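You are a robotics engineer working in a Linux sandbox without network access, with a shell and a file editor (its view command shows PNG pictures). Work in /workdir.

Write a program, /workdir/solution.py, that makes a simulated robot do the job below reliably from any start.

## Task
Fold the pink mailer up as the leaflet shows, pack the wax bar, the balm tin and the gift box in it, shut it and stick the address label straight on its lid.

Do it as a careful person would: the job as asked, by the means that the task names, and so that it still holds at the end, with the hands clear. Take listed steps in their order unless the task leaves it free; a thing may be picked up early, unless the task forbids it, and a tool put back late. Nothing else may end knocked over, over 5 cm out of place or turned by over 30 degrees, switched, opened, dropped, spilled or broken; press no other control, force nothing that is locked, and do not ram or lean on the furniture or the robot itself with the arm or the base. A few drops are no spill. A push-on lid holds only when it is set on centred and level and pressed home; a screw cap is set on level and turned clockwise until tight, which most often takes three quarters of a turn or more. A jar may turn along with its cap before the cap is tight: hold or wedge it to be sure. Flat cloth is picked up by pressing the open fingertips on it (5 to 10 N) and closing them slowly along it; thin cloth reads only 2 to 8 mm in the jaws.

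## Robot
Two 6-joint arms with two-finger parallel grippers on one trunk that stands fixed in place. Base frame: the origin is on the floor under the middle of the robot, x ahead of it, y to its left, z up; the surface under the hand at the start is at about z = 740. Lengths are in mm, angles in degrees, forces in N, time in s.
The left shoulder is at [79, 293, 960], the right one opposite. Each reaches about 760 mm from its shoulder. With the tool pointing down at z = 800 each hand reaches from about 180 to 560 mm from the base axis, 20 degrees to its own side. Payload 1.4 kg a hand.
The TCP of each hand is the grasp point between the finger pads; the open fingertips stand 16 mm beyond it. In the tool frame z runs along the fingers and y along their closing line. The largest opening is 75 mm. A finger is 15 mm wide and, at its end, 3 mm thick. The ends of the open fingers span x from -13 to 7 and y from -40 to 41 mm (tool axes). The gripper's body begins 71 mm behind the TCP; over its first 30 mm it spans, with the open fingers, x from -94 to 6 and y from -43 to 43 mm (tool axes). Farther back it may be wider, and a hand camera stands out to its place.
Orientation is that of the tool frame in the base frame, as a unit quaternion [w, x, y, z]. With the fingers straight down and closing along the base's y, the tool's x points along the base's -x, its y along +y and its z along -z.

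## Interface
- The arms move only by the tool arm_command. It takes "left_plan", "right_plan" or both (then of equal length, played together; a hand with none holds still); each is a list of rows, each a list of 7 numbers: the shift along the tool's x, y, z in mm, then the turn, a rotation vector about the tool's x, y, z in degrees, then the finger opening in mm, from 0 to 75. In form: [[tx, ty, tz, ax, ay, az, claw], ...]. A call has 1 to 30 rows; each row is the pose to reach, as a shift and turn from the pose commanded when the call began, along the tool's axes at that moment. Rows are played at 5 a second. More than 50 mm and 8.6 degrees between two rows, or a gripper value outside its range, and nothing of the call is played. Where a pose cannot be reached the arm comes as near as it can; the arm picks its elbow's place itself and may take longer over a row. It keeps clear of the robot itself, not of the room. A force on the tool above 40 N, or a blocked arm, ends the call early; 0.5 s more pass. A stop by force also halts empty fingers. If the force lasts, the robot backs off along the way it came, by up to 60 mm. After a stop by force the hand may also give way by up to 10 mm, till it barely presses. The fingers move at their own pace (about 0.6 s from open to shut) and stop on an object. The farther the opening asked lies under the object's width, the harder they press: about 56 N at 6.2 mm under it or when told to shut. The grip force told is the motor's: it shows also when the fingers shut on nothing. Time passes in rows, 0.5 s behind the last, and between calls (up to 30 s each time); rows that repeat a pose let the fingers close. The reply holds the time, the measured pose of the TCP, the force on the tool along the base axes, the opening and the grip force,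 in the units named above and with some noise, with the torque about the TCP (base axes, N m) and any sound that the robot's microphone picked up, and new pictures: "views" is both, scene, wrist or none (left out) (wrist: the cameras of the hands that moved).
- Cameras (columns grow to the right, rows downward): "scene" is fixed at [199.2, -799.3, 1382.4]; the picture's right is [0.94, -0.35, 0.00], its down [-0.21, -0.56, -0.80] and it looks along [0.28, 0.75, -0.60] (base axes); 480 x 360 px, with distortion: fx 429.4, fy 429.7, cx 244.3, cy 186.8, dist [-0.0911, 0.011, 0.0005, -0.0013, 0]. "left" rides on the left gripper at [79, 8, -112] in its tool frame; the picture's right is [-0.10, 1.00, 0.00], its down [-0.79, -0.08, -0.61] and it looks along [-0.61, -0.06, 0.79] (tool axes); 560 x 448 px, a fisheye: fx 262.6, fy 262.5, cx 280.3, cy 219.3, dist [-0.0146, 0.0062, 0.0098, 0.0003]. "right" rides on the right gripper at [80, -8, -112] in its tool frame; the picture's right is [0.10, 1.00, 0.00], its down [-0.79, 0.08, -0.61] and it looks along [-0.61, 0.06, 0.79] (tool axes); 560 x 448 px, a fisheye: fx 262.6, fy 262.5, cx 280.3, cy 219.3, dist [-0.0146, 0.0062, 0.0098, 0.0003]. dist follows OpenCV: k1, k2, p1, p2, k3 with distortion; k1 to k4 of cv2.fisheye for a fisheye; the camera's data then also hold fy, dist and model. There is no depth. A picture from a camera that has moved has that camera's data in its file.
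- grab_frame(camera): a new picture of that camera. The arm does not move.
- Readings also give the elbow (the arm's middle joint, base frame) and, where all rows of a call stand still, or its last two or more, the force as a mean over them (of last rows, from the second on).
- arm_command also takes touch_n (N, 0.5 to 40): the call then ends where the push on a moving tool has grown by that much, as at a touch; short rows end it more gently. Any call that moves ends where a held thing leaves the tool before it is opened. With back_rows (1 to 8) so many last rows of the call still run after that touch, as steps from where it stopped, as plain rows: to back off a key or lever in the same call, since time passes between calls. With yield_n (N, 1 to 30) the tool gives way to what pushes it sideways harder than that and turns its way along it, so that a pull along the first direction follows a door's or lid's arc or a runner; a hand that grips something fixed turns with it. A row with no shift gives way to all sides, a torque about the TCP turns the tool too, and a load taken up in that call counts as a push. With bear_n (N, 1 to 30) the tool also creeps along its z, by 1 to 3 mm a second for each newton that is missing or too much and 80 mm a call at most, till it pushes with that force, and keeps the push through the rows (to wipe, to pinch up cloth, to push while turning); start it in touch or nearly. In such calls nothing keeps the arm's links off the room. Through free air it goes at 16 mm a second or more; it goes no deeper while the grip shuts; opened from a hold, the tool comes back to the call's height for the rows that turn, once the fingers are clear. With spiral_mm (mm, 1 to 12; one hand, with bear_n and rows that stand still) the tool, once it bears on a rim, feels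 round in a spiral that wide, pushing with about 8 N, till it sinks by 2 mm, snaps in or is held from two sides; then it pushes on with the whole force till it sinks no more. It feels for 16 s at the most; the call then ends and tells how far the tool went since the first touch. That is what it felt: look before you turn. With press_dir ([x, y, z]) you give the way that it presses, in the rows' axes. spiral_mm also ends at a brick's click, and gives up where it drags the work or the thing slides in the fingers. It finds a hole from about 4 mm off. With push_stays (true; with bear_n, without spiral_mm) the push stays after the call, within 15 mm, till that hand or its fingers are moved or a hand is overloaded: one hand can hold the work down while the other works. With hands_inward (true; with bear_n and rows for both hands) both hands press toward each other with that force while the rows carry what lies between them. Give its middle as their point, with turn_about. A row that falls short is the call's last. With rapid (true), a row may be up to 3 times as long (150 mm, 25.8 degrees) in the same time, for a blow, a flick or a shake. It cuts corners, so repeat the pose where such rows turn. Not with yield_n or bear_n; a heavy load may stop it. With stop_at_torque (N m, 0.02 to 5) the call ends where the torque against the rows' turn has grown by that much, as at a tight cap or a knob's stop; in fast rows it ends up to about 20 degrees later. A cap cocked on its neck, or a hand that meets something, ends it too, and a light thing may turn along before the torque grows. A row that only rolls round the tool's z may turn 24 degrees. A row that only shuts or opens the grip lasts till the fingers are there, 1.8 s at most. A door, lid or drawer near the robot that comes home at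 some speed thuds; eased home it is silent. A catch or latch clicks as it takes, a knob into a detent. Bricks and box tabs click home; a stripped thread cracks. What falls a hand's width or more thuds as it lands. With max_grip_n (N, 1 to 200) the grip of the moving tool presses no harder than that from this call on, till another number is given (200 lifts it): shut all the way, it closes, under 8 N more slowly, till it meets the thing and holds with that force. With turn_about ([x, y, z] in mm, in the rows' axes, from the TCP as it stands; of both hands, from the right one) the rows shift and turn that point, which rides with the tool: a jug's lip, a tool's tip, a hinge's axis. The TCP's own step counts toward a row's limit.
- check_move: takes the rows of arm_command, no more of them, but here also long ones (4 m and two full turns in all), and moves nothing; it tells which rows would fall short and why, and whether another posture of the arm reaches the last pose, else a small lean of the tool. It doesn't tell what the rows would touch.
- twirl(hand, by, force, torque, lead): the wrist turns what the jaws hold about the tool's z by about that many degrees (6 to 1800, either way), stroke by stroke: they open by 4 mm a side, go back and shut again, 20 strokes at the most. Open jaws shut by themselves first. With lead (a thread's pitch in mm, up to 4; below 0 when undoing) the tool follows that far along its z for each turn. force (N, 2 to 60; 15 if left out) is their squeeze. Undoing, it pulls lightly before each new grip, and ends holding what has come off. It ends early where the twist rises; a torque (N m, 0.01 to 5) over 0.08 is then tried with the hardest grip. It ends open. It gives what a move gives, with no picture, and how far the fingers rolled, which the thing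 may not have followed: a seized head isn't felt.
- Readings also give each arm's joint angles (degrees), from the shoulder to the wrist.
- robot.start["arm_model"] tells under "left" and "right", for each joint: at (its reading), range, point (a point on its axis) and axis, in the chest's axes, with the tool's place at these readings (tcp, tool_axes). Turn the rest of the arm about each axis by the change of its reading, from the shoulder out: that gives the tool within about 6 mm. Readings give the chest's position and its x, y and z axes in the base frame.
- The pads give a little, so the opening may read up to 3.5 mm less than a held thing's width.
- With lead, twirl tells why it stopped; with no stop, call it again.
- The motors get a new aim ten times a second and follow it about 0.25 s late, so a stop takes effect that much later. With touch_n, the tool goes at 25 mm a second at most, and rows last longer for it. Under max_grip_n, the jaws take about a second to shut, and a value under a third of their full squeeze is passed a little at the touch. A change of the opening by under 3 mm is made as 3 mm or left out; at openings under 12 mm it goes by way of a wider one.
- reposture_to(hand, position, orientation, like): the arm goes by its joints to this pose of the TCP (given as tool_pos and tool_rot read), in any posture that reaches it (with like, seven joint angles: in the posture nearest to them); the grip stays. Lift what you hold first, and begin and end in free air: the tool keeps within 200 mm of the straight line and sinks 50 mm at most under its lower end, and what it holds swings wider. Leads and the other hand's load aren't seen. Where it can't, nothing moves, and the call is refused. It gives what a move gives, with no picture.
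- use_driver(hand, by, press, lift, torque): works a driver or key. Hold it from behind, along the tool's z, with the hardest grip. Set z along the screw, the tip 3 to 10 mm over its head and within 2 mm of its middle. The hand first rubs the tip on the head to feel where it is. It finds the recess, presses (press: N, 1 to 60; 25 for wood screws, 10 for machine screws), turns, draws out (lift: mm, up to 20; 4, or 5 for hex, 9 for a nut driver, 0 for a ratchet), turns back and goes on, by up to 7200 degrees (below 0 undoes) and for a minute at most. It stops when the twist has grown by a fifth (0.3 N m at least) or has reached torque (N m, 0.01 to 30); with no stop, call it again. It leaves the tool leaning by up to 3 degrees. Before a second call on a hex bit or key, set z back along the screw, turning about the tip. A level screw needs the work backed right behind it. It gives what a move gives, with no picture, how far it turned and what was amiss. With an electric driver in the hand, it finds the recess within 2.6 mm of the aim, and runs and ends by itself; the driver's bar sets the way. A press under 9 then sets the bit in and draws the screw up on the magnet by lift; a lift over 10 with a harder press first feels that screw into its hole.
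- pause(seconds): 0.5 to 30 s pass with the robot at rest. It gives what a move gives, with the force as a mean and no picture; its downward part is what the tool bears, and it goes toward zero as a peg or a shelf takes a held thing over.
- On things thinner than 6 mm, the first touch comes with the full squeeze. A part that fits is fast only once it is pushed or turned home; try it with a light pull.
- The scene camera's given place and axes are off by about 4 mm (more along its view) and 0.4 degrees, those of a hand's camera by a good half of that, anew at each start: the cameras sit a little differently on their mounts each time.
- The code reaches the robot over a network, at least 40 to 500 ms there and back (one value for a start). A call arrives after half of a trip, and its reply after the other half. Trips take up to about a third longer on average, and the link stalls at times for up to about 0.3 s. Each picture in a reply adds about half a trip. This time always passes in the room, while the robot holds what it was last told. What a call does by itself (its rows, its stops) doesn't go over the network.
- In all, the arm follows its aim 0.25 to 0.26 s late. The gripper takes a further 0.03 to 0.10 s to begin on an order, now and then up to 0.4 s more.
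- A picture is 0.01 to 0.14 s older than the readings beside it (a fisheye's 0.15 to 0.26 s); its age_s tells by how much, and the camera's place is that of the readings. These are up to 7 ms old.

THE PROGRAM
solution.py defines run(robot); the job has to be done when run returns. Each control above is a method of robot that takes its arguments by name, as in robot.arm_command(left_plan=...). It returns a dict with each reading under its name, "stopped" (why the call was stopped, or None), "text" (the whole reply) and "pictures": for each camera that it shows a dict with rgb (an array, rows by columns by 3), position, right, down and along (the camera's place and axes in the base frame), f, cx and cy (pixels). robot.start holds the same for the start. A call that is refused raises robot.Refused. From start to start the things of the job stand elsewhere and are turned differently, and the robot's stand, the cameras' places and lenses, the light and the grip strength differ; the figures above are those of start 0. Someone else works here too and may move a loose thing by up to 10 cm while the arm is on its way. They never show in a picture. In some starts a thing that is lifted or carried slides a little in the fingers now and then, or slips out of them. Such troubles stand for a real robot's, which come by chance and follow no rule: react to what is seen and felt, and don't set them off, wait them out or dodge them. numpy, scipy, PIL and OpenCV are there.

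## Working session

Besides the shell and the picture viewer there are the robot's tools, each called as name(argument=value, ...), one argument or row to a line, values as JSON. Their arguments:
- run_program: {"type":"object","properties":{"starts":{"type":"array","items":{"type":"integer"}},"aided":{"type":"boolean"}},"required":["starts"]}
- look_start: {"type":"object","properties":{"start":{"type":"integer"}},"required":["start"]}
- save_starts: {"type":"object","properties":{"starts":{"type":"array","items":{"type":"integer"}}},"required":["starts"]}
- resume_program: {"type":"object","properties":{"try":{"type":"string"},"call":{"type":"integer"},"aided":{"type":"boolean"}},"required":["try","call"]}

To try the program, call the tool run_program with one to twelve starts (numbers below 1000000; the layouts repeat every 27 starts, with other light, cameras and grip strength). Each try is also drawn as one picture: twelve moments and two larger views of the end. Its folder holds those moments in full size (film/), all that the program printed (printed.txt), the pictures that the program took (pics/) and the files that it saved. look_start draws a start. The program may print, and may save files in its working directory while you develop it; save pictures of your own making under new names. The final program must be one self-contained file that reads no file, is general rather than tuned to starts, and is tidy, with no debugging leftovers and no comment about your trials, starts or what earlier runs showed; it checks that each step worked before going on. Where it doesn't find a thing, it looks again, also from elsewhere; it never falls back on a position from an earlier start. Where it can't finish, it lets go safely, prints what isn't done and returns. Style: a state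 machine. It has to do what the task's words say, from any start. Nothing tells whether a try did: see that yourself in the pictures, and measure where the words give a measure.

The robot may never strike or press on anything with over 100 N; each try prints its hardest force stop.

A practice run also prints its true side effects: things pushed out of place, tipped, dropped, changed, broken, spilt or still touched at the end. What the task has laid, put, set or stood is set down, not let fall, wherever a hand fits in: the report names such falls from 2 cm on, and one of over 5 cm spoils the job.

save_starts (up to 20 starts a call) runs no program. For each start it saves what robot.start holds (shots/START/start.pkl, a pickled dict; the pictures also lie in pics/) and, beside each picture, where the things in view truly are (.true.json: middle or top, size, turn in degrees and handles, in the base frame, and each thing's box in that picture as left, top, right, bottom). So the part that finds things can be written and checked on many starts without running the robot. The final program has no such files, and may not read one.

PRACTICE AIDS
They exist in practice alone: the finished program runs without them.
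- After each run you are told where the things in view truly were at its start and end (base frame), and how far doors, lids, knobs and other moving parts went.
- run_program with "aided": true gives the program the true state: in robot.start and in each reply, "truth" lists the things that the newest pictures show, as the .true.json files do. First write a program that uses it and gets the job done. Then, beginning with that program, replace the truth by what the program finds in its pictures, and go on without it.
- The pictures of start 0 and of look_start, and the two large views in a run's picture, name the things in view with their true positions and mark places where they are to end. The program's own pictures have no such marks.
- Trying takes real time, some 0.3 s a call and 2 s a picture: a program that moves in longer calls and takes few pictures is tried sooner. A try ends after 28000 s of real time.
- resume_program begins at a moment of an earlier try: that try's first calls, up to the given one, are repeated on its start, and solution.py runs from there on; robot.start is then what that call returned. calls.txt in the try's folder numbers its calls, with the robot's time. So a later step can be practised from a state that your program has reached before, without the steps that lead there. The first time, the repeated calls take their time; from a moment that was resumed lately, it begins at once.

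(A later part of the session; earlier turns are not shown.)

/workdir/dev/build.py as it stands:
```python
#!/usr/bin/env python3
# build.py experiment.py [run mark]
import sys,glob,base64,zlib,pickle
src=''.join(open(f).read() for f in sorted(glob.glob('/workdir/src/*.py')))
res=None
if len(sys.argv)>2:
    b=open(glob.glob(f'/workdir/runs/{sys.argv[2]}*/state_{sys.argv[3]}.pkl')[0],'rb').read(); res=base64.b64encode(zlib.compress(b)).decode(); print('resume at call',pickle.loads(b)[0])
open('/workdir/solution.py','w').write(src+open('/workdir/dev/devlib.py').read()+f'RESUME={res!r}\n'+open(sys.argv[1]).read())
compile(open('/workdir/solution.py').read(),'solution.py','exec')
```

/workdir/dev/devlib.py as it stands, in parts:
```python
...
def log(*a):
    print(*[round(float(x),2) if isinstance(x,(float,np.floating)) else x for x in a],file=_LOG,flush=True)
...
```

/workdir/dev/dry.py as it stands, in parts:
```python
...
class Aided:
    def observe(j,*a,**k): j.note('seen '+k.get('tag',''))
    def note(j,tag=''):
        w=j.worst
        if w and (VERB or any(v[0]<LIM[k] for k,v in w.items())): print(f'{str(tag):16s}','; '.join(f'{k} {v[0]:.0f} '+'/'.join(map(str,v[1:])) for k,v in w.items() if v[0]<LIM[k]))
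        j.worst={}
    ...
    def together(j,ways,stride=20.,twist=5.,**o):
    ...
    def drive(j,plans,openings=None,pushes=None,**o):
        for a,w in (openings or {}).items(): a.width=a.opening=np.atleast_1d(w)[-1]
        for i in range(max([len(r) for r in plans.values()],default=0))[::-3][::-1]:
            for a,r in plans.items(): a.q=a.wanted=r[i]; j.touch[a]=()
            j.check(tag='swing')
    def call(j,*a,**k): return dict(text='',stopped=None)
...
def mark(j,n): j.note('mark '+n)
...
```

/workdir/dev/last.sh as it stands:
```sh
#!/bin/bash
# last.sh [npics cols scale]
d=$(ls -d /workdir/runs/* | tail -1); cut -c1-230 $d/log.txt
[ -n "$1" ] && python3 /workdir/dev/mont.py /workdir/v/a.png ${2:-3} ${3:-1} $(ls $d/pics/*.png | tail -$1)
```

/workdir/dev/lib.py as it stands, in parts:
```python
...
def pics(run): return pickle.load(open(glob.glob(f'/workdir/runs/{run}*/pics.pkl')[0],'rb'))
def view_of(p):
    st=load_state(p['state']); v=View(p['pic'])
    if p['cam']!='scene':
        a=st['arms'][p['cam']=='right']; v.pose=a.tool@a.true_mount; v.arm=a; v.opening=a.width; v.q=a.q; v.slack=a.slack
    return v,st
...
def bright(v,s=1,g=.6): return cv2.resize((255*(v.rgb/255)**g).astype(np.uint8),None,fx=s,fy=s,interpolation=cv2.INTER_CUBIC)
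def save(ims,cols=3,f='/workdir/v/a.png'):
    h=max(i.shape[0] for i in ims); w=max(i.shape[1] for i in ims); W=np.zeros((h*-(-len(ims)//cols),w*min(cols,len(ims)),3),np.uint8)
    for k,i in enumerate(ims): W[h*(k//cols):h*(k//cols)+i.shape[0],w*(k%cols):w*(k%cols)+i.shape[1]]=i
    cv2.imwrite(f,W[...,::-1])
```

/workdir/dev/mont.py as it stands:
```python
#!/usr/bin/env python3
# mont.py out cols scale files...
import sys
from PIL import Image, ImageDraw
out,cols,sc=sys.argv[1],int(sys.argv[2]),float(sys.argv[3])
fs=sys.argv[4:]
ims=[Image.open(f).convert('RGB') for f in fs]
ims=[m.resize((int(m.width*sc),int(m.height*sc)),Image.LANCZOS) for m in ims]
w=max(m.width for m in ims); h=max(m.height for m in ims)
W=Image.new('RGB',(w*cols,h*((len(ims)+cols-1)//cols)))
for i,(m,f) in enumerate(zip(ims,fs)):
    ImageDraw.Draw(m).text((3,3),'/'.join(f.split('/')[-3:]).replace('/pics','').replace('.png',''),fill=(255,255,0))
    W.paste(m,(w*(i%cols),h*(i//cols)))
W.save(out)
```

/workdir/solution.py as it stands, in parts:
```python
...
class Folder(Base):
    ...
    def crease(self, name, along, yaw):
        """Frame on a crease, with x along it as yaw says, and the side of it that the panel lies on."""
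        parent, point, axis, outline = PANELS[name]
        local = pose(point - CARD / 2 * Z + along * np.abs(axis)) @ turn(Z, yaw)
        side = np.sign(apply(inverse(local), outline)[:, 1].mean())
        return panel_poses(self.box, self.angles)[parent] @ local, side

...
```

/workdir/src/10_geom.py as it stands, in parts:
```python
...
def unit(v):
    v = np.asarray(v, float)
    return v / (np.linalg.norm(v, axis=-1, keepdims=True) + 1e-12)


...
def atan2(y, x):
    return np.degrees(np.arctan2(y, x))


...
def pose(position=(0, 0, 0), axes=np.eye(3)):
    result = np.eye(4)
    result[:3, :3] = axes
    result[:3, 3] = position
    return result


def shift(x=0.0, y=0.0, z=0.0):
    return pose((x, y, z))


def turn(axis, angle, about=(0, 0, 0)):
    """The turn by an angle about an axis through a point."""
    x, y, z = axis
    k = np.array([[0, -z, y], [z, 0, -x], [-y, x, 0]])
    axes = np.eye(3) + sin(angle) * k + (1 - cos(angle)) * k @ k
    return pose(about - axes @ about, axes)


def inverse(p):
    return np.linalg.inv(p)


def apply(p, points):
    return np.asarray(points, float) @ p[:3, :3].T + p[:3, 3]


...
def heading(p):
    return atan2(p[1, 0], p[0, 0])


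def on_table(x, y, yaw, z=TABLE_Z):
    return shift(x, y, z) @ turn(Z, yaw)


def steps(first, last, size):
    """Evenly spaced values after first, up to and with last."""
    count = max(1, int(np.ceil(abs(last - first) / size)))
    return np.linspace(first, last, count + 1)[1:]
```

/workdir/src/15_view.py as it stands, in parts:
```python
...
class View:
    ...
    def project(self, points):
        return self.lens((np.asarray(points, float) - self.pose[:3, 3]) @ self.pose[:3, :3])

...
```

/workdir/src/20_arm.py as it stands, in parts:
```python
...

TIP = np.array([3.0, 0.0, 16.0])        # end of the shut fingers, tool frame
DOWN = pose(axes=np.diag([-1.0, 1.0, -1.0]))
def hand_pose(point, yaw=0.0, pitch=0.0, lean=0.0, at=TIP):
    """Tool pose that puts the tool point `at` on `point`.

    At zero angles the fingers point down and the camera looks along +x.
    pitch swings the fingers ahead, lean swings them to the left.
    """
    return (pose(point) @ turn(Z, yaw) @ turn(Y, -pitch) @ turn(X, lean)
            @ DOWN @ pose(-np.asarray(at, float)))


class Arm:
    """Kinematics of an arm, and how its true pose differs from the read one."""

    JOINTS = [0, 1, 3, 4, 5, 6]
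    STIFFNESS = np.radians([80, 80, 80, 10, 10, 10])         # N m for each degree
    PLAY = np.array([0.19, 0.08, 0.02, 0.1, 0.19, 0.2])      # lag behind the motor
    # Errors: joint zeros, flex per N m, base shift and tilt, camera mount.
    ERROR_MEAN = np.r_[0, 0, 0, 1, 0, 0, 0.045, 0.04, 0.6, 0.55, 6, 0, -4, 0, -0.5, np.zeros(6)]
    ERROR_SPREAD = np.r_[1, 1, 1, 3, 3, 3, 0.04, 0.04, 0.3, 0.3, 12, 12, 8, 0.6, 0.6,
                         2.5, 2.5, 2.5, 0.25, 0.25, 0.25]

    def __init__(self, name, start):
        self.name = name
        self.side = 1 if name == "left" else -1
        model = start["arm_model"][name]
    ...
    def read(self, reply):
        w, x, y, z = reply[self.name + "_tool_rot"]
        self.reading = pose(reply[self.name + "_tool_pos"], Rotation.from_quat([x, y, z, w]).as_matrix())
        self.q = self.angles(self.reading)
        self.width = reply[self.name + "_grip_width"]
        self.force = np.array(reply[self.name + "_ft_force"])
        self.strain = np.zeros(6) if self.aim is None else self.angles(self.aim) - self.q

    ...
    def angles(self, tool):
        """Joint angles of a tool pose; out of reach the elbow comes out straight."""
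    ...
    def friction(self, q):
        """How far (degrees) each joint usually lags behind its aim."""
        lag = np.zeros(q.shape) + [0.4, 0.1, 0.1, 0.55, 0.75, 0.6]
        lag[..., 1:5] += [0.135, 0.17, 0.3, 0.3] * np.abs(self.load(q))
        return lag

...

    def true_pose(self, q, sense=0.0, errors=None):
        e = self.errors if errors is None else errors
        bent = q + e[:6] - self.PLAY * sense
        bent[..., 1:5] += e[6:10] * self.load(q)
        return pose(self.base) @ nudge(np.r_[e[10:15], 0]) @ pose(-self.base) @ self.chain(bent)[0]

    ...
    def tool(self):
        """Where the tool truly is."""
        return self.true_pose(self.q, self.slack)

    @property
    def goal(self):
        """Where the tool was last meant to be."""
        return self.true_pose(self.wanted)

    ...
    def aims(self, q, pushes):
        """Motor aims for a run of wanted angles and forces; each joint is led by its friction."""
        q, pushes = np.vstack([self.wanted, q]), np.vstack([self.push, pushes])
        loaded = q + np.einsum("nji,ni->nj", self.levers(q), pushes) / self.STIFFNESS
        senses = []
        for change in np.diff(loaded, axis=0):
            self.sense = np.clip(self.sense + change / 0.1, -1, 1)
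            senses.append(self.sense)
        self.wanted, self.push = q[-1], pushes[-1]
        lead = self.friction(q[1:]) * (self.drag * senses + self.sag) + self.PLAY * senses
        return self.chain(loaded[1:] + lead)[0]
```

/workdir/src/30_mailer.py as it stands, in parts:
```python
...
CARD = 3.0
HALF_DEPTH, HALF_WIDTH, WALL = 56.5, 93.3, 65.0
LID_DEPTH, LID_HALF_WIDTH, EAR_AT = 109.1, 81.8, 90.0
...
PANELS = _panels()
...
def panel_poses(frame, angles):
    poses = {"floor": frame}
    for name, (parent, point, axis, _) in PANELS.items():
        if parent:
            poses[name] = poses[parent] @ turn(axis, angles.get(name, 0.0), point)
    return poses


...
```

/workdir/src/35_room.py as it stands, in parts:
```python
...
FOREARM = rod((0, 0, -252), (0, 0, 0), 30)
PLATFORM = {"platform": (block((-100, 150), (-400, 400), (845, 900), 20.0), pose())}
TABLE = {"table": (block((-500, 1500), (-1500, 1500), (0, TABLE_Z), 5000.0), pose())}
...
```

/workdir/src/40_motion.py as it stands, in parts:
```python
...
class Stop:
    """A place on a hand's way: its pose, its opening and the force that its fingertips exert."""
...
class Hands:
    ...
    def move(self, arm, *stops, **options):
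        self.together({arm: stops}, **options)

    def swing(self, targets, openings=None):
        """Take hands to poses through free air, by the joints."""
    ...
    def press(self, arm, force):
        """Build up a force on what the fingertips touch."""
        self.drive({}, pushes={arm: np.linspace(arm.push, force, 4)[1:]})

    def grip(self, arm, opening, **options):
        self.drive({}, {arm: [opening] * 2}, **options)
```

resume_program(
  try="021_start13",
  call=63,
  aided=true,
)

```text
start 13: the program ran to its end; ended at 180 s after 22 calls; force stops 0; side effects: order box is still touched; picture: runs/023_start13/film.png
truly, at the start (base frame, mm): pink mailer middle [380.0, -39.0, 741.0], turned -100.0 degrees; wax bar middle [434.0, 320.0, 753.0], turned -90.0 degrees; pink mailer inside top [384.0, -39.0, 743.0], turned -100.0 degrees; balm tin middle [346.0, 315.0, 753.0], turned -79.0 degrees; gift box middle [522.0, 325.0, 753.0], turned -83.0 degrees; address label middle [439.0, -390.0, 815.0], turned -100.0 degrees; pink mailer left inner wall middle [415.0, 155.0, 741.0], turned to 0.0 degrees (shut 90.0, open 0.0); pink mailer left wall top middle [409.0, 121.0, 741.0], turned to 0.0 degrees (shut 90.0, open 0.0); pink mailer left front ear middle [315.0, 90.0, 741.0], turned to -0.0 degrees (shut 90.0, open 0.0); order tray middle [434.0, 320.0, 744.0], turned -87.0 degrees; pink mailer left outer wall middle [403.0, 85.0, 741.0], turned to -0.0 degrees (shut 90.0, open 0.0); label feeder middle [476.0, -396.0, 777.0], turned -100.0 degrees; pink mailer left back ear middle [487.0, 59.0, 741.0], turned to 0.0 degrees (shut 90.0, open 0.0); pink mailer right inner wall middle [345.0, -233.0, 741.0], turned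 to 0.0 degrees (shut 90.0, open 0.0); pink mailer front wall middle [293.0, -23.0, 741.0], turned to 0.0 degrees (shut 90.0, open 0.0); pink mailer right wall top middle [351.0, -198.0, 741.0], turned to 0.0 degrees (shut 90.0, open 0.0)
truly, at the end (base frame, mm): pink mailer middle [383.0, -39.0, 741.0], turned -102.0 degrees; wax bar middle [434.0, 320.0, 753.0], turned -90.0 degrees; pink mailer inside top [387.0, -39.0, 743.0], turned -102.0 degrees; balm tin middle [346.0, 315.0, 753.0], turned -79.0 degrees; gift box middle [522.0, 325.0, 753.0], turned -83.0 degrees; address label middle [439.0, -390.0, 815.0], turned -100.0 degrees; pink mailer right outer wall middle [358.0, -162.0, 742.0], turned to 0.0 degrees (shut 90.0, open 0.0); pink mailer back wall middle [470.0, -56.0, 742.0], turned to 0.0 degrees (shut 90.0, open 0.0); pink mailer right back ear middle [446.0, -169.0, 742.0], turned to 0.0 degrees (shut 90.0, open 0.0); pink mailer front wall middle [303.0, -22.0, 762.0], turned to 39.4 degrees (shut 90.0, open 0.0); pink mailer right wall top middle [350.0, -197.0, 742.0], turned to -0.0 degrees (shut 90.0, open 0.0); pink mailer right front ear middle [281.0, -135.0, 761.0], turned to -0.0 degrees (shut 90.0, open 0.0); pink mailer left front ear middle [327.0, 90.0, 761.0], turned to -0.0 degrees (shut 90.0, open 0.0); pink mailer right inner wall middle [343.0, -232.0, 742.0], turned to -0.0 degrees (shut 90.0, open 0.0); pink mailer left outer wall middle [408.0, 85.0, 742.0], turned to 0.0 degrees (shut 90.0, open 0.0); pink mailer right lid wing middle [535.0, -178.0, 742.0], turned to 0.0 degrees (shut 90.0, open 0.0)
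truly, parts that move: pink mailer left inner wall turns from 90 (shut) to 0 (open) degrees: 0 at the start, 0 to 0 on the way, 0 at the end; pink mailer left wall top turns from 90 (shut) to 0 (open) degrees: 0 at the start, 0 to 0 on the way, -0 at the end; pink mailer left front ear turns from 90 (shut) to 0 (open) degrees: -0 at the start, -0 to -0 on the way, -0 at the end; pink mailer left outer wall turns from 90 (shut) to 0 (open) degrees: -0 at the start, -0 to -0 on the way, 0 at the end; pink mailer left back ear turns from 90 (shut) to 0 (open) degrees: 0 at the start, 0 to 0 on the way, 0 at the end; pink mailer right inner wall turns from 90 (shut) to 0 (open) degrees: 0 at the start, 0 to 0 on the way, -0 at the end; pink mailer front wall turns from 90 (shut) to 0 (open) degrees: 0 at the start, 0 to 75.2 on the way, 39.4 at the end; pink mailer right wall top turns from 90 (shut) to 0 (open) degrees: 0 at the start, 0 to 0 on the way, -0 at the end
```

```bash
cd /workdir && dev/last.sh 3 3 0.8 | sed 's/array//g'
```

```text
    4.5 [([-0.3, 14.2]), ([-1.9,  7.5])] F [ 12.7  -5.3 -17.6]
    5.9 [([-1.2, 14.1]), ([-2.9,  7.6])] F [3.9 0.1 2.3]
    7.1 [([-2.5, 15.2]), ([-4.2,  5.9])] F [6.  0.2 1.5]
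    7.0 [([-2.3, 13.9]), ([-4. ,  4.3])] F [ 4.7 -0.8  0.8]
    8.4 [([-2.8, 14.1]), ([-4.5,  4.5])] F [ 6.5 -0.5  3.6]
    12.3 [([-3. , 13.5]), ([-4.6,  4. ])] F [4.9 1.2 5. ]
    17.3 [([-3.2, 13.3]), ([-4.8,  3.7])] F [3.5 0.3 5.7]
    20.0 [([-3.1, 13.5]), ([-4.7,  3.9])] F [2.7 0.9 5.9]
    29.6 [([-3.6, 11.4]), ([-4.4,  4. ])] F [-0.  -0.8  5.9]
    36.8 [([-3., 10.]), ([-3.1,  5.7])] F [ 0.2 -1.2  3.8]
    59.2 [([-3.4,  3.2]), ([-3.5,  1.2])] F [ 2.1 -2.   3.2]
    75.2 [([-3.8,  2.5]), ([-3.9,  2.4])] F [ 5.1 -4.3  8.1]
    73.1 [([-5. , 12.2]), ([-5.9, 12.5])] F [16.4 -7.  12.1]
    39.4 [([-44.5,  33.3]), ([-46.1,  33.6])] F [ 29.7 -11.5  -3.2]
[78] seen  [384.5 -34.8] -11.37 front=39
    39.4 [([-40.6,  33.9]), ([-41.9,  34.2])] F [ 29.4 -10.2  -3.3]
    39.4 [([-35.5,  32.2]), ([-36.1,  32.2])] F [13.6 -3.  -1.1]
    39.4 [([-37.1,  28. ]), ([-37.4,  28.1])] F [ 6.5 -1.6 -0.6]
    39.4 [([-34.9,  24. ]), ([-34.9,  24.1])] F [ 2.2 -0.2 -0.4]
    39.4 [([-25.4,  18.7]), ([-25.2,  18.8])] F [-0.1  0.3 -1.6]
[85] seen  [384.6 -34.9] -11.42 front=39
== mark front 85 t 179.4
real 59.88 cpu 1.01 pics 3
```

```bash
cd /workdir && python3 - <<'E'
exec(open('/workdir/dev/lib.py').read())
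P=pics('004_start0')[-1:]+[p for p in pics('014') if p['n']==59]+pics('021')[1:2]
ims=[]
for p in P:
    v,st=view_of(p); im=bright(v,1,.5)
    q=PLATFORM['platform'][0].points; q=q[apply(inverse(v.pose),q)[:,2]>5]
    for x,y in v.project(q).round().astype(int): cv2.circle(im,(int(x),int(y)),1,(0,255,0),-1)
    ims.append(im[::-1,::-1])
save(ims)
E
```

```text
(no output)
```

View /workdir/v/a.png

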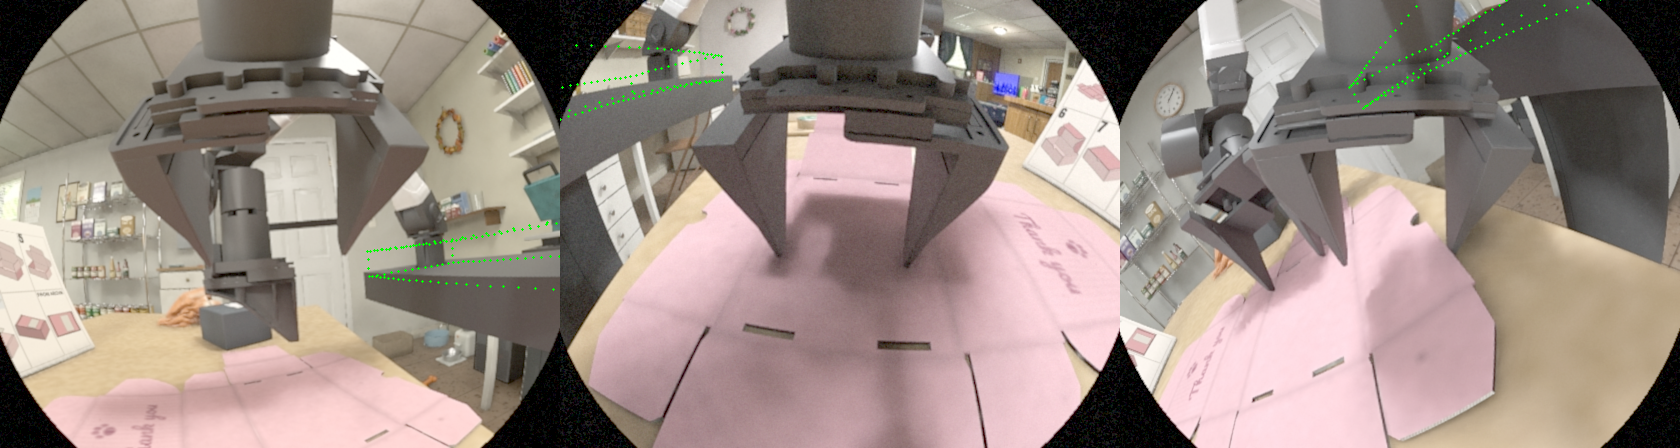

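```bash
cd /workdir && sed -i 's/block((-100, 150), (-400, 400), (845, 900), 20.0)/block((-100, 158), (-420, 420), (795, 852), 20.0)/' src/35_room.py && cat > exp/e8.py <<'E'
class Job(Aided,Folder): pass
def experiment(j):
    L,R=j.arms
    G={a:hand_pose((30,a.side*85,CARD),-a.side*45,25) for a in j.arms}
    j.swing({a:j.box@shift(z=50)@G[a] for a in G},{L:0,R:0}); j.observe(R)
    j.together({a:[j.box@G[a]] for a in G}); j.drive({},pushes={a:np.linspace(a.push,-4*Z,4) for a in G}); j.note('down')
    B=j.box
    for d in ((30,0,0),(60,0,0),(60,0,12),(60,30,12),(0,30,12),(0,-20,12)):
        T=shift(*d[:2])@B@turn(Z,d[2])
        j.together({a:[Stop(T@G[a],push=-4*Z)] for a in G},stride=8,twist=2); j.note(d)
        log('   tips',*[apply(a.tool,TIP) for a in G]); j.observe(); log('   on card',*[apply(inverse(j.box)@a.tool,TIP) for a in G])
E
python3 dev/dry.py exp/e8.py; python3 dev/build.py exp/e8.py 018_start13 cal
```

```text
===== 400 -40 0
resume at call 42
```

resume_program(
  try="018_start13",
  call=42,
  aided=true,
)

```text
start 13: the program ran to its end; ended at 113 s after 10 calls; force stops 0; side effects: order box is still touched; order box right side is still touched; picture: runs/024_start13/film.png
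truly, at the start (base frame, mm): pink mailer middle [380.0, -39.0, 741.0], turned -100.0 degrees; wax bar middle [434.0, 320.0, 753.0], turned -90.0 degrees; pink mailer inside top [384.0, -39.0, 743.0], turned -100.0 degrees; balm tin middle [346.0, 315.0, 753.0], turned -79.0 degrees; gift box middle [522.0, 325.0, 753.0], turned -83.0 degrees; address label middle [439.0, -390.0, 815.0], turned -100.0 degrees; pink mailer left inner wall middle [415.0, 155.0, 741.0], turned to 0.0 degrees (shut 90.0, open 0.0); pink mailer left wall top middle [409.0, 121.0, 741.0], turned to 0.0 degrees (shut 90.0, open 0.0); pink mailer left front ear middle [315.0, 90.0, 741.0], turned to -0.0 degrees (shut 90.0, open 0.0); order tray middle [434.0, 320.0, 744.0], turned -87.0 degrees; pink mailer left outer wall middle [403.0, 85.0, 741.0], turned to -0.0 degrees (shut 90.0, open 0.0); label feeder middle [476.0, -396.0, 777.0], turned -100.0 degrees; pink mailer left back ear middle [487.0, 59.0, 741.0], turned to 0.0 degrees (shut 90.0, open 0.0); pink mailer right inner wall middle [345.0, -233.0, 741.0], turned to 0.0 degrees (shut 90.0, open 0.0); pink mailer front wall middle [293.0, -23.0, 741.0], turned to 0.0 degrees (shut 90.0, open 0.0); pink mailer right wall top middle [351.0, -198.0, 741.0], turned to 0.0 degrees (shut 90.0, open 0.0)
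truly, at the end (base frame, mm): pink mailer middle [386.0, -33.0, 741.0], turned -91.0 degrees; wax bar middle [434.0, 320.0, 753.0], turned -90.0 degrees; pink mailer inside top [390.0, -33.0, 743.0], turned -91.0 degrees; balm tin middle [346.0, 315.0, 753.0], turned -79.0 degrees; gift box middle [522.0, 325.0, 753.0], turned -83.0 degrees; address label middle [439.0, -390.0, 815.0], turned -100.0 degrees; pink mailer right outer wall middle [383.0, -159.0, 741.0], turned to -0.0 degrees (shut 90.0, open 0.0); pink mailer left outer wall middle [388.0, 93.0, 742.0], turned to 0.0 degrees (shut 90.0, open 0.0); pink mailer right wall top middle [382.0, -195.0, 742.0], turned to 0.0 degrees (shut 90.0, open 0.0); pink mailer right back ear middle [471.0, -150.0, 742.0], turned to 0.0 degrees (shut 90.0, open 0.0); pink mailer left back ear middle [475.0, 80.0, 742.0], turned to 0.0 degrees (shut 90.0, open 0.0); pink mailer left wall top middle [389.0, 129.0, 742.0], turned to 0.0 degrees (shut 90.0, open 0.0); pink mailer right inner wall middle [381.0, -230.0, 742.0], turned to 0.0 degrees (shut 90.0, open 0.0); pink mailer back wall middle [475.0, -35.0, 741.0], turned to 0.0 degrees (shut 90.0, open 0.0); pink mailer left front ear middle [300.0, 84.0, 742.0], turned to 0.0 degrees (shut 90.0, open 0.0); pink mailer right front ear middle [296.0, -146.0, 742.0], turned to 0.0 degrees (shut 90.0, open 0.0)
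truly, parts that move: pink mailer left inner wall turns from 90 (shut) to 0 (open) degrees: 0 at the start, 0 to 0 on the way, 0 at the end; pink mailer left wall top turns from 90 (shut) to 0 (open) degrees: 0 at the start, 0 to 0 on the way, 0 at the end; pink mailer left front ear turns from 90 (shut) to 0 (open) degrees: -0 at the start, -0 to -0 on the way, 0 at the end; pink mailer left outer wall turns from 90 (shut) to 0 (open) degrees: -0 at the start, -0 to -0 on the way, 0 at the end; pink mailer left back ear turns from 90 (shut) to 0 (open) degrees: 0 at the start, 0 to 0 on the way, 0 at the end; pink mailer right inner wall turns from 90 (shut) to 0 (open) degrees: 0 at the start, 0 to 0 on the way, 0 at the end; pink mailer front wall turns from 90 (shut) to 0 (open) degrees: 0 at the start, 0 to 0 on the way, 0 at the end; pink mailer right wall top turns from 90 (shut) to 0 (open) degrees: 0 at the start, 0 to 0 on the way, 0 at the end
```

```bash
cd /workdir && dev/last.sh
```

```text
[44] seen  [381.9 -35. ] -10.12 
[46] down [380.0, -39.0, 741.0] -10.0 0  | l (28,83,2) (-2,-2,-1) F(1,0,4) w0 r (28,-84,4) (-2,1,1) F(1,-1,8) w0
[47] (30,0,0) [386.0, -38.0, 741.0] -11.0 0  | l (38,86,1) (-21,-4,-2) F(-5,0,7) w0 r (35,-84,3) (-25,-4,0) F(-5,-1,12) w0
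   tips [434.7  42.9 741.5] [ 401.7 -123.8  742.5]
[47] seen  [387.8 -34.7] -10.69 
   on card [31.7 85.   1.5] [ 30.2 -84.9   2.5]
[48] (60,0,0) [407.0, -37.0, 741.0] -12.0 0  | l (62,89,2) (-21,-6,-1) F(-5,0,7) w0 r (55,-79,1) (-29,-4,-2) F(-5,-1,11) w0
   tips [464.8  41.4 741.5] [ 427.3 -122.8  741.1]
[48] seen  [408.6 -33.2] -12.0 
   on card [39.4 84.6  1.5] [ 36.9 -83.8   1.1]
[49] (60,0,12) [417.0, -36.0, 741.0] -8.0 0  | l (42,90,3) (0,-5,0) F(3,-2,1) w0 r (57,-77,2) (-25,-7,-1) F(-4,-2,10) w0
   tips [468.2  45.9 742.8] [ 448.7 -120.5  742.1]
[49] seen  [418.7 -31.9] -8.14 
   on card [38.1 84.   2.8] [ 42.3 -83.4   2.1]
[50] (60,30,12) [423.0, -17.0, 741.0] -6.0 0  | l (31,106,3) (-3,-13,0) F(2,-3,1) w0 r (54,-61,3) (-10,-13,0) F(-2,-3,8) w0
   tips [464.7  68.6 742.9] [ 463.  -100.3  742.8]
[50] seen  [424.8 -13. ] -5.32 
   on card [32.1 84.9  2.9] [ 46.1 -83.4   2.8]
[51] (0,30,12) [388.0, -5.0, 741.0] -1.0 0  | l (-20,94,3) (4,2,0) F(2,0,1) w0 r (5,-77,4) (8,0,1) F(2,0,2) w0
   tips [413.2  82.9 742.7] [422.4 -89.9 743.7]
[51] seen  [389.2  -1.4] -0.31 
   on card [23.6 84.4  2.7] [ 33.7 -88.3   3.7]
[52] (0,-20,12) [386.0, -33.0, 741.0] -1.0 0  | l (21,52,3) (2,19,0) F(-1,4,6) w0 r (26,-129,4) (0,9,1) F(1,1,2) w0
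   tips [410.8  50.3 743. ] [ 414.7 -130.1  743.8]
[52] seen  [387. -29.] -0.98 
   on card [22.4 79.7  3. ] [  29.4 -100.6    3.8]
real 37.9 cpu 0.86 pics 1
```

```bash
cd /workdir && python3 - <<'E'
p='/workdir/src/20_arm.py'; s=open(p).read()
s=s.replace("turn(Z, yaw) @ turn(Y, -pitch) @ turn(X, lean)","turn(Z, yaw) @ turn(X, lean) @ turn(Y, -pitch)")
s=s.replace("    # Errors: joint zeros","    FLEX = np.array([0.06, 0.06, 0.06, 0.1, 0.1, 0.1])       # bend of a link for each degree of its motor\n    # Errors: joint zeros")
s=s.replace("        return self.true_pose(self.q, self.slack)\n","        loaded = self.strain - self.slack * self.friction(self.q)\n        return self.true_pose(self.q - self.FLEX * loaded, self.slack)\n")
s=s.replace("pushes) / self.STIFFNESS","pushes) * (1 + self.FLEX) / self.STIFFNESS")
s=s.replace("TIP = np.array([3.0, 0.0, 16.0])        # end","TIP = np.array([0.0, 0.0, 15.2])        # end")
s=s.replace('''    def true_pose(self''','''    def compliance(self):
        """How far (mm) the fingertips give for each newton."""
        levers = self.levers(self.q)
        return np.radians(1000) * levers.T @ (levers * ((1 + self.FLEX) / self.STIFFNESS)[:, None])

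    def true_pose(self''')
open(p,'w').write(s)
p='/workdir/src/40_motion.py'; s=open(p).read()
s=s.replace('''    def grip(''','''    def insist(self, arm, direction, most, tolerance=2.0):
        """Push harder along a direction until the fingertips have got there; gives what is still missing."""
        for attempt in range(4):
            missing = (apply(arm.goal, TIP) - apply(arm.tool, TIP)) @ direction
            more = min(missing / (direction @ arm.compliance() @ direction), most - arm.push @ direction)
            if missing < tolerance or more < 0.2 or attempt == 3:
                return missing
            self.press(arm, arm.push + more * direction)

    def grip(''')
open(p,'w').write(s)
E
cat > src/60_fold.py <<'E'

# ---------------------------------------------------------------- folding

TOE = np.array([-6.0, 0.0, 15.2])       # the fingertip's corner on its slanted side
CREASE_TORQUE = 1.2                     # N mm for each mm of a crease that is being folded


def springs_back_to(angle):
    return 0.65 * max(angle - 12.5, 0)


class Folder(Base):

    def hand(self, *where, **how):
        """A hand's pose, given in the mailer's frame."""
        return self.box @ hand_pose(*where, **how)

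    def along(self, *direction):
        return self.box[:3, :3] @ direction

    def on_panel(self, name, angle, radius, across):
        """A point on a panel's outer face at some fold, the way out from the crease, and the way it folds."""
        _, point, axis, _ = PANELS[name]
        at = panel_poses(self.box, {**self.angles, name: angle})[name]
        out = np.cross(Z, axis)
        return apply(at, point + across * np.abs(axis) + radius * out - CARD / 2 * Z), at[:3, :3] @ out, at[:3, 2]

    def pushing(self, name, angle, radius, across, attitude, opening=None, edgewise=0.0, effort=1.0):
        """The stop at which a hand holds a panel at an angle, against its crease."""
        point, out, onward = self.on_panel(name, angle, radius, across)
        _, _, axis, outline = PANELS[name]
        force = effort * CREASE_TORQUE * np.ptp(outline @ axis) * min(angle / 12.5, 1) / radius
        return Stop(pose(point, self.box[:3, :3]) @ attitude, opening, force * onward - edgewise * out, {name: angle})

    def pin(self, arm, force=22.0):
        """Hold the mailer's floor down with the open fingertips."""
        tool = self.hand((5, arm.side * 50, CARD + 4), -arm.side * 90, 45)
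        self.swing({arm: shift(z=90) @ tool}, {arm: 60})
        self.move(arm, tool)
        self.press(arm, -force * Z)

    def unpin(self, *arms, rise=90.0):
        self.together({arm: [Stop(arm.tool), shift(z=8) @ arm.tool] for arm in arms}, stride=3)
        self.together({arm: [shift(z=rise) @ arm.goal] for arm in arms})

    def drag(self, target):
        """Slide the flat blank with the fingertips of both hands."""
        holds = {arm: hand_pose((30, arm.side * 80, CARD + 2), -arm.side * 45, 25) for arm in self.arms}
        self.swing({arm: shift(z=50) @ self.box @ hold for arm, hold in holds.items()}, dict.fromkeys(holds, 0))
        self.together({arm: [self.box @ hold] for arm, hold in holds.items()})
        ways = {}
        for arm, hold in holds.items():
            push = 2.5 * unit((target @ hold - self.box @ hold)[:3, 3]) - 5 * Z
            ways[arm] = [Stop(arm.goal, push=-5 * Z)] * 2 + [Stop(arm.goal, push=push), Stop(target @ hold, push=push)]
        self.together(ways, stride=8, twist=2)
        left, right = [apply(arm.tool, TIP) for arm in self.arms]
        self.box = on_table(*(left + right)[:2] / 2, atan2(*(left - right)[1::-1]) - 90) @ shift(-30)
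        self.unpin(*self.arms)

    def scoop(self, arm, name, across, yaw, length, force):
        """Raise a flat flap's edge on one corner of a fingertip, and slip the other corner in under it.

        Gives the function for further stops of this finger under the flap.
        """
        side = np.sign(np.cross(Z, PANELS[name][2]) @ turn(Z, yaw)[:3, 1])

        def stop(angle, radius, twist, pitch, lean, edgewise=0.0, opening=60, effort=1.0, down=0.0):
            attitude = hand_pose((0, 0, 0), yaw + side * twist, pitch, -side * lean, TOE + side * opening / 2 * Y)
            result = self.pushing(name, angle, radius, across, attitude, opening, edgewise, effort)
            result.push -= down * Z
            return result

        beside = stop(0, length + 8, -8, 0, 6)
        self.swing({arm: shift(z=70) @ beside.tool}, {arm: beside.opening})
        self.move(arm, beside, stride=15)
        self.move(arm, stop(0, length + 8, -8, 0, 6, down=2), stop(0, length - 1, -8, 0, 6, 2, down=2),
                  *[stop(0, length - 1, -8, 0, 6, force, down=2)] * 2, stride=3)
        self.note('edge')
        lift = atan2(7.5, length)
        self.move(arm, stop(0.7 * lift, length, -8, 25, 6, force), stop(lift, length, -8, 35, 35, force),
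                  stop(lift, length, 8, 35, 35, force), stride=4, twist=4)
        self.note('under')
        return stop

    def raise_front(self, arm):
        stop = self.scoop(arm, "front", arm.side * 50, -arm.side * 90, WALL, 6)
        self.move(arm, stop(20, 65, 8, 38, 38, 6), stop(35, 62, 4, 40, 38, 4), stop(50, 58, 0, 42, 35, 2),
                  stop(70, 52, 0, 45, 25, 0, 30), *[stop(angle, 50, 0, 45, 10, 0, 20) for angle in (90, 110, 125, 140)],
                  stride=6)
        self.note('over')
        self.insist(arm, self.on_panel("front", 140, 0, 0)[2], 9)
        self.call("pause", seconds=4)
        self.note('insisted')
        self.move(arm, *[stop(angle, 50, 0, 45, 10, 0, 20, 0) for angle in (120, 95, 72)], stride=10)
        self.angles["front"] = springs_back_to(140)
        self.move(arm, shift(z=45) @ arm.goal)
        self.note('front up')

    def sweep_ear(self, arm, name):
        """Fold an ear of a standing wall in with the slanted side of the shut fingers."""
        attitude = hand_pose((0, 0, 0), -arm.side * 90, 45, 0, TOE + (3, 0, -3))
        across = np.sign(PANELS[name][3][0, 0]) * (HALF_DEPTH + 32)

        def stop(angle, off=5.0, effort=1.0):
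            result = self.pushing(name, angle, 36, across, attitude, 0, 0, effort)
            result.tool = pose(-off * self.on_panel(name, angle, 0, 0)[2]) @ result.tool
            return result

        self.swing({arm: shift(z=55) @ stop(0, 16).tool}, {arm: 0})
        self.move(arm, stop(0, 16), *[stop(angle) for angle in range(0, 136, 15)], stride=10)
        self.note('swept')
        self.insist(arm, self.on_panel(name, 135, 0, 0)[2], 5)
        self.note('insisted')
        self.move(arm, *[stop(angle, 8, 0) for angle in (115, 95, 75)], stride=12)
        self.angles[name] = springs_back_to(130)
        self.move(arm, shift(z=55) @ arm.goal)
        self.note(name)

    def fold_flat_ear(self, arm):
        name = arm.name + " back ear"
        stop = self.scoop(arm, name, 88, 0, 51.7, 4.5)
        self.move(arm, stop(22, 51.5, 8, 35, 38, 4), stop(38, 49, 4, 35, 38, 3), stop(55, 44, 0, 35, 32, 1),
                  stop(75, 38, 0, 35, 20, 0, 30), *[stop(angle, 36, 0, 35, 10, 0, 20) for angle in (95, 115, 135)],
                  stride=6)
        self.note('over')
        self.insist(arm, self.on_panel(name, 135, 0, 0)[2], 5)
        self.note('insisted')
        self.move(arm, *[stop(angle, 36, 0, 35, 10, 0, 30, 0) for angle in (115, 90, 62)], stride=10)
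        self.angles[name] = springs_back_to(130)
        self.note(name)

    def heave_back(self, arm, angle, pitch=52.0):
        """Take a folded back ear by its faces, and turn the back wall up with it."""
        name, first = arm.name + " back ear", self.angles.get("back", 0.0)
        end = hand_pose((24, arm.side * EAR_AT, 30), 0, pitch + 90 - angle)

        def stop(wall, opening=None, down=0.0):
            return Stop(self.box @ turn(-Y, wall - 90, PANELS["back"][1]) @ end, opening, -down * Z, {"back": wall, name: 90})

        grasp = stop(first, 36).tool
        self.move(arm, Stop(grasp @ shift(z=-45), 36), grasp)
        self.grip(arm, 0, max_grip_n=200)
        self.note('gripped')
        self.move(arm, *[stop(wall, 0, 5) for wall in steps(first, angle, 5)], twist=4)
        self.angles.update({"back": angle})
        self.note('heaved')
        return stop
E
cat > exp/e9.py <<'E'
class Job(Aided,Folder): pass
def experiment(j):
    L,R=j.arms
    if not DRY:
        j.drag(on_table(400,j.box[1,3],0)); log(j.box[:2,3],heading(j.box)); j.observe(L,R)
    j.swing({R:j.hand((-60,-150,120),45,20)})
    j.pin(L); j.observe(L); mark(j,'pinned')
    j.raise_front(R); j.observe(R,L); mark(j,'front')
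    j.fold_flat_ear(R); mark(j,'ear')
    stop=j.heave_back(R,55)
    j.move(R,*[stop(w,0,3) for w in (45,35,28)]); j.grip(R,36); j.angles['back']=28;j.move(R,R.goal@shift(z=-50)); j.observe(R,L)
    stop=j.heave_back(R,88); j.observe(L)
    j.move(R,*[stop(w,0,3) for w in (75,62,50)]); j.grip(R,36); j.angles['back']=50;j.move(R,R.goal@shift(z=-50)); j.observe(R,L); mark(j,'back')
    j.sweep_ear(R,'right front ear'); j.observe(R,L); mark(j,'right')
E
python3 dev/dry.py exp/e9.py 400 -40 0 400 -150 0 400 50 0
```

```text
===== 400.0 -40.0 0.0
edge             hands 10 knuckles/plate/3
under            hands 14 knuckles/plate/0
over             joint 7 r/2/0; card 1 plate/left front ear/l/5; finger -12 finger -1/left front ear/l/5
front up         card -1 plate/left front ear/l/1; finger -11 finger -1/left front ear/l/1
under            card -1 camera/right front ear/r/2
over             card 1 camera/front/r/6
right back ear   card 8 camera/front/r/0
gripped          joint 2 r/3/0
heaved           card 4 wrist motor/tuck/l/11; finger -2 finger 1/left back ear/l/11
seen             finger 3 finger 1/left back ear/l/0
swept            room -19 camera/feeder/r/5
right front ear  room -19 camera/feeder/r/2; finger 3 tip -1/right front ear/r/0
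===== 400.0 -150.0 0.0
edge             hands 10 knuckles/plate/2
under            hands 14 knuckles/plate/0; joint -5 r/2/1
over             joint 1 r/2/0; card 1 plate/left front ear/l/5; finger -12 finger -1/left front ear/l/5
front up         card -1 plate/left front ear/l/1; finger -11 finger -1/left front ear/l/1
under            card -1 camera/right front ear/r/2
over             card 1 camera/front/r/6
right back ear   card 8 camera/front/r/0
heaved           card 2 wrist motor/tuck/l/11; finger -2 finger 1/left back ear/l/11
seen             finger 3 finger 1/left back ear/l/0
swept            joint 0 r/5/0; room -19 camera/feeder/r/5
right front ear  joint 8 r/5/2; room -19 camera/feeder/r/2; finger 3 tip -1/right front ear/r/0
===== 400.0 50.0 0.0
edge             hands 10 knuckles/plate/3
under            hands 14 knuckles/plate/0
over             card 1 plate/left front ear/l/5; finger -12 finger -1/left front ear/l/5
front up         card -1 plate/left front ear/l/1; finger -11 finger -1/left front ear/l/1
under            card -1 camera/right front ear/r/2
over             card 1 camera/front/r/6
right back ear   card 8 camera/front/r/0
gripped          joint -14 r/6/0
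gripped          joint -14 r/6/0
heaved           joint 6 r/6/0; card -1 wrist motor/left wing/l/11; finger -2 finger 1/left back ear/l/11
seen             card 4 wrist motor/left wing/l/0; finger 3 finger 1/left back ear/l/0
swept            room -19 camera/feeder/r/5
right front ear  room -19 camera/feeder/r/2; finger 3 tip -1/right front ear/r/0
```

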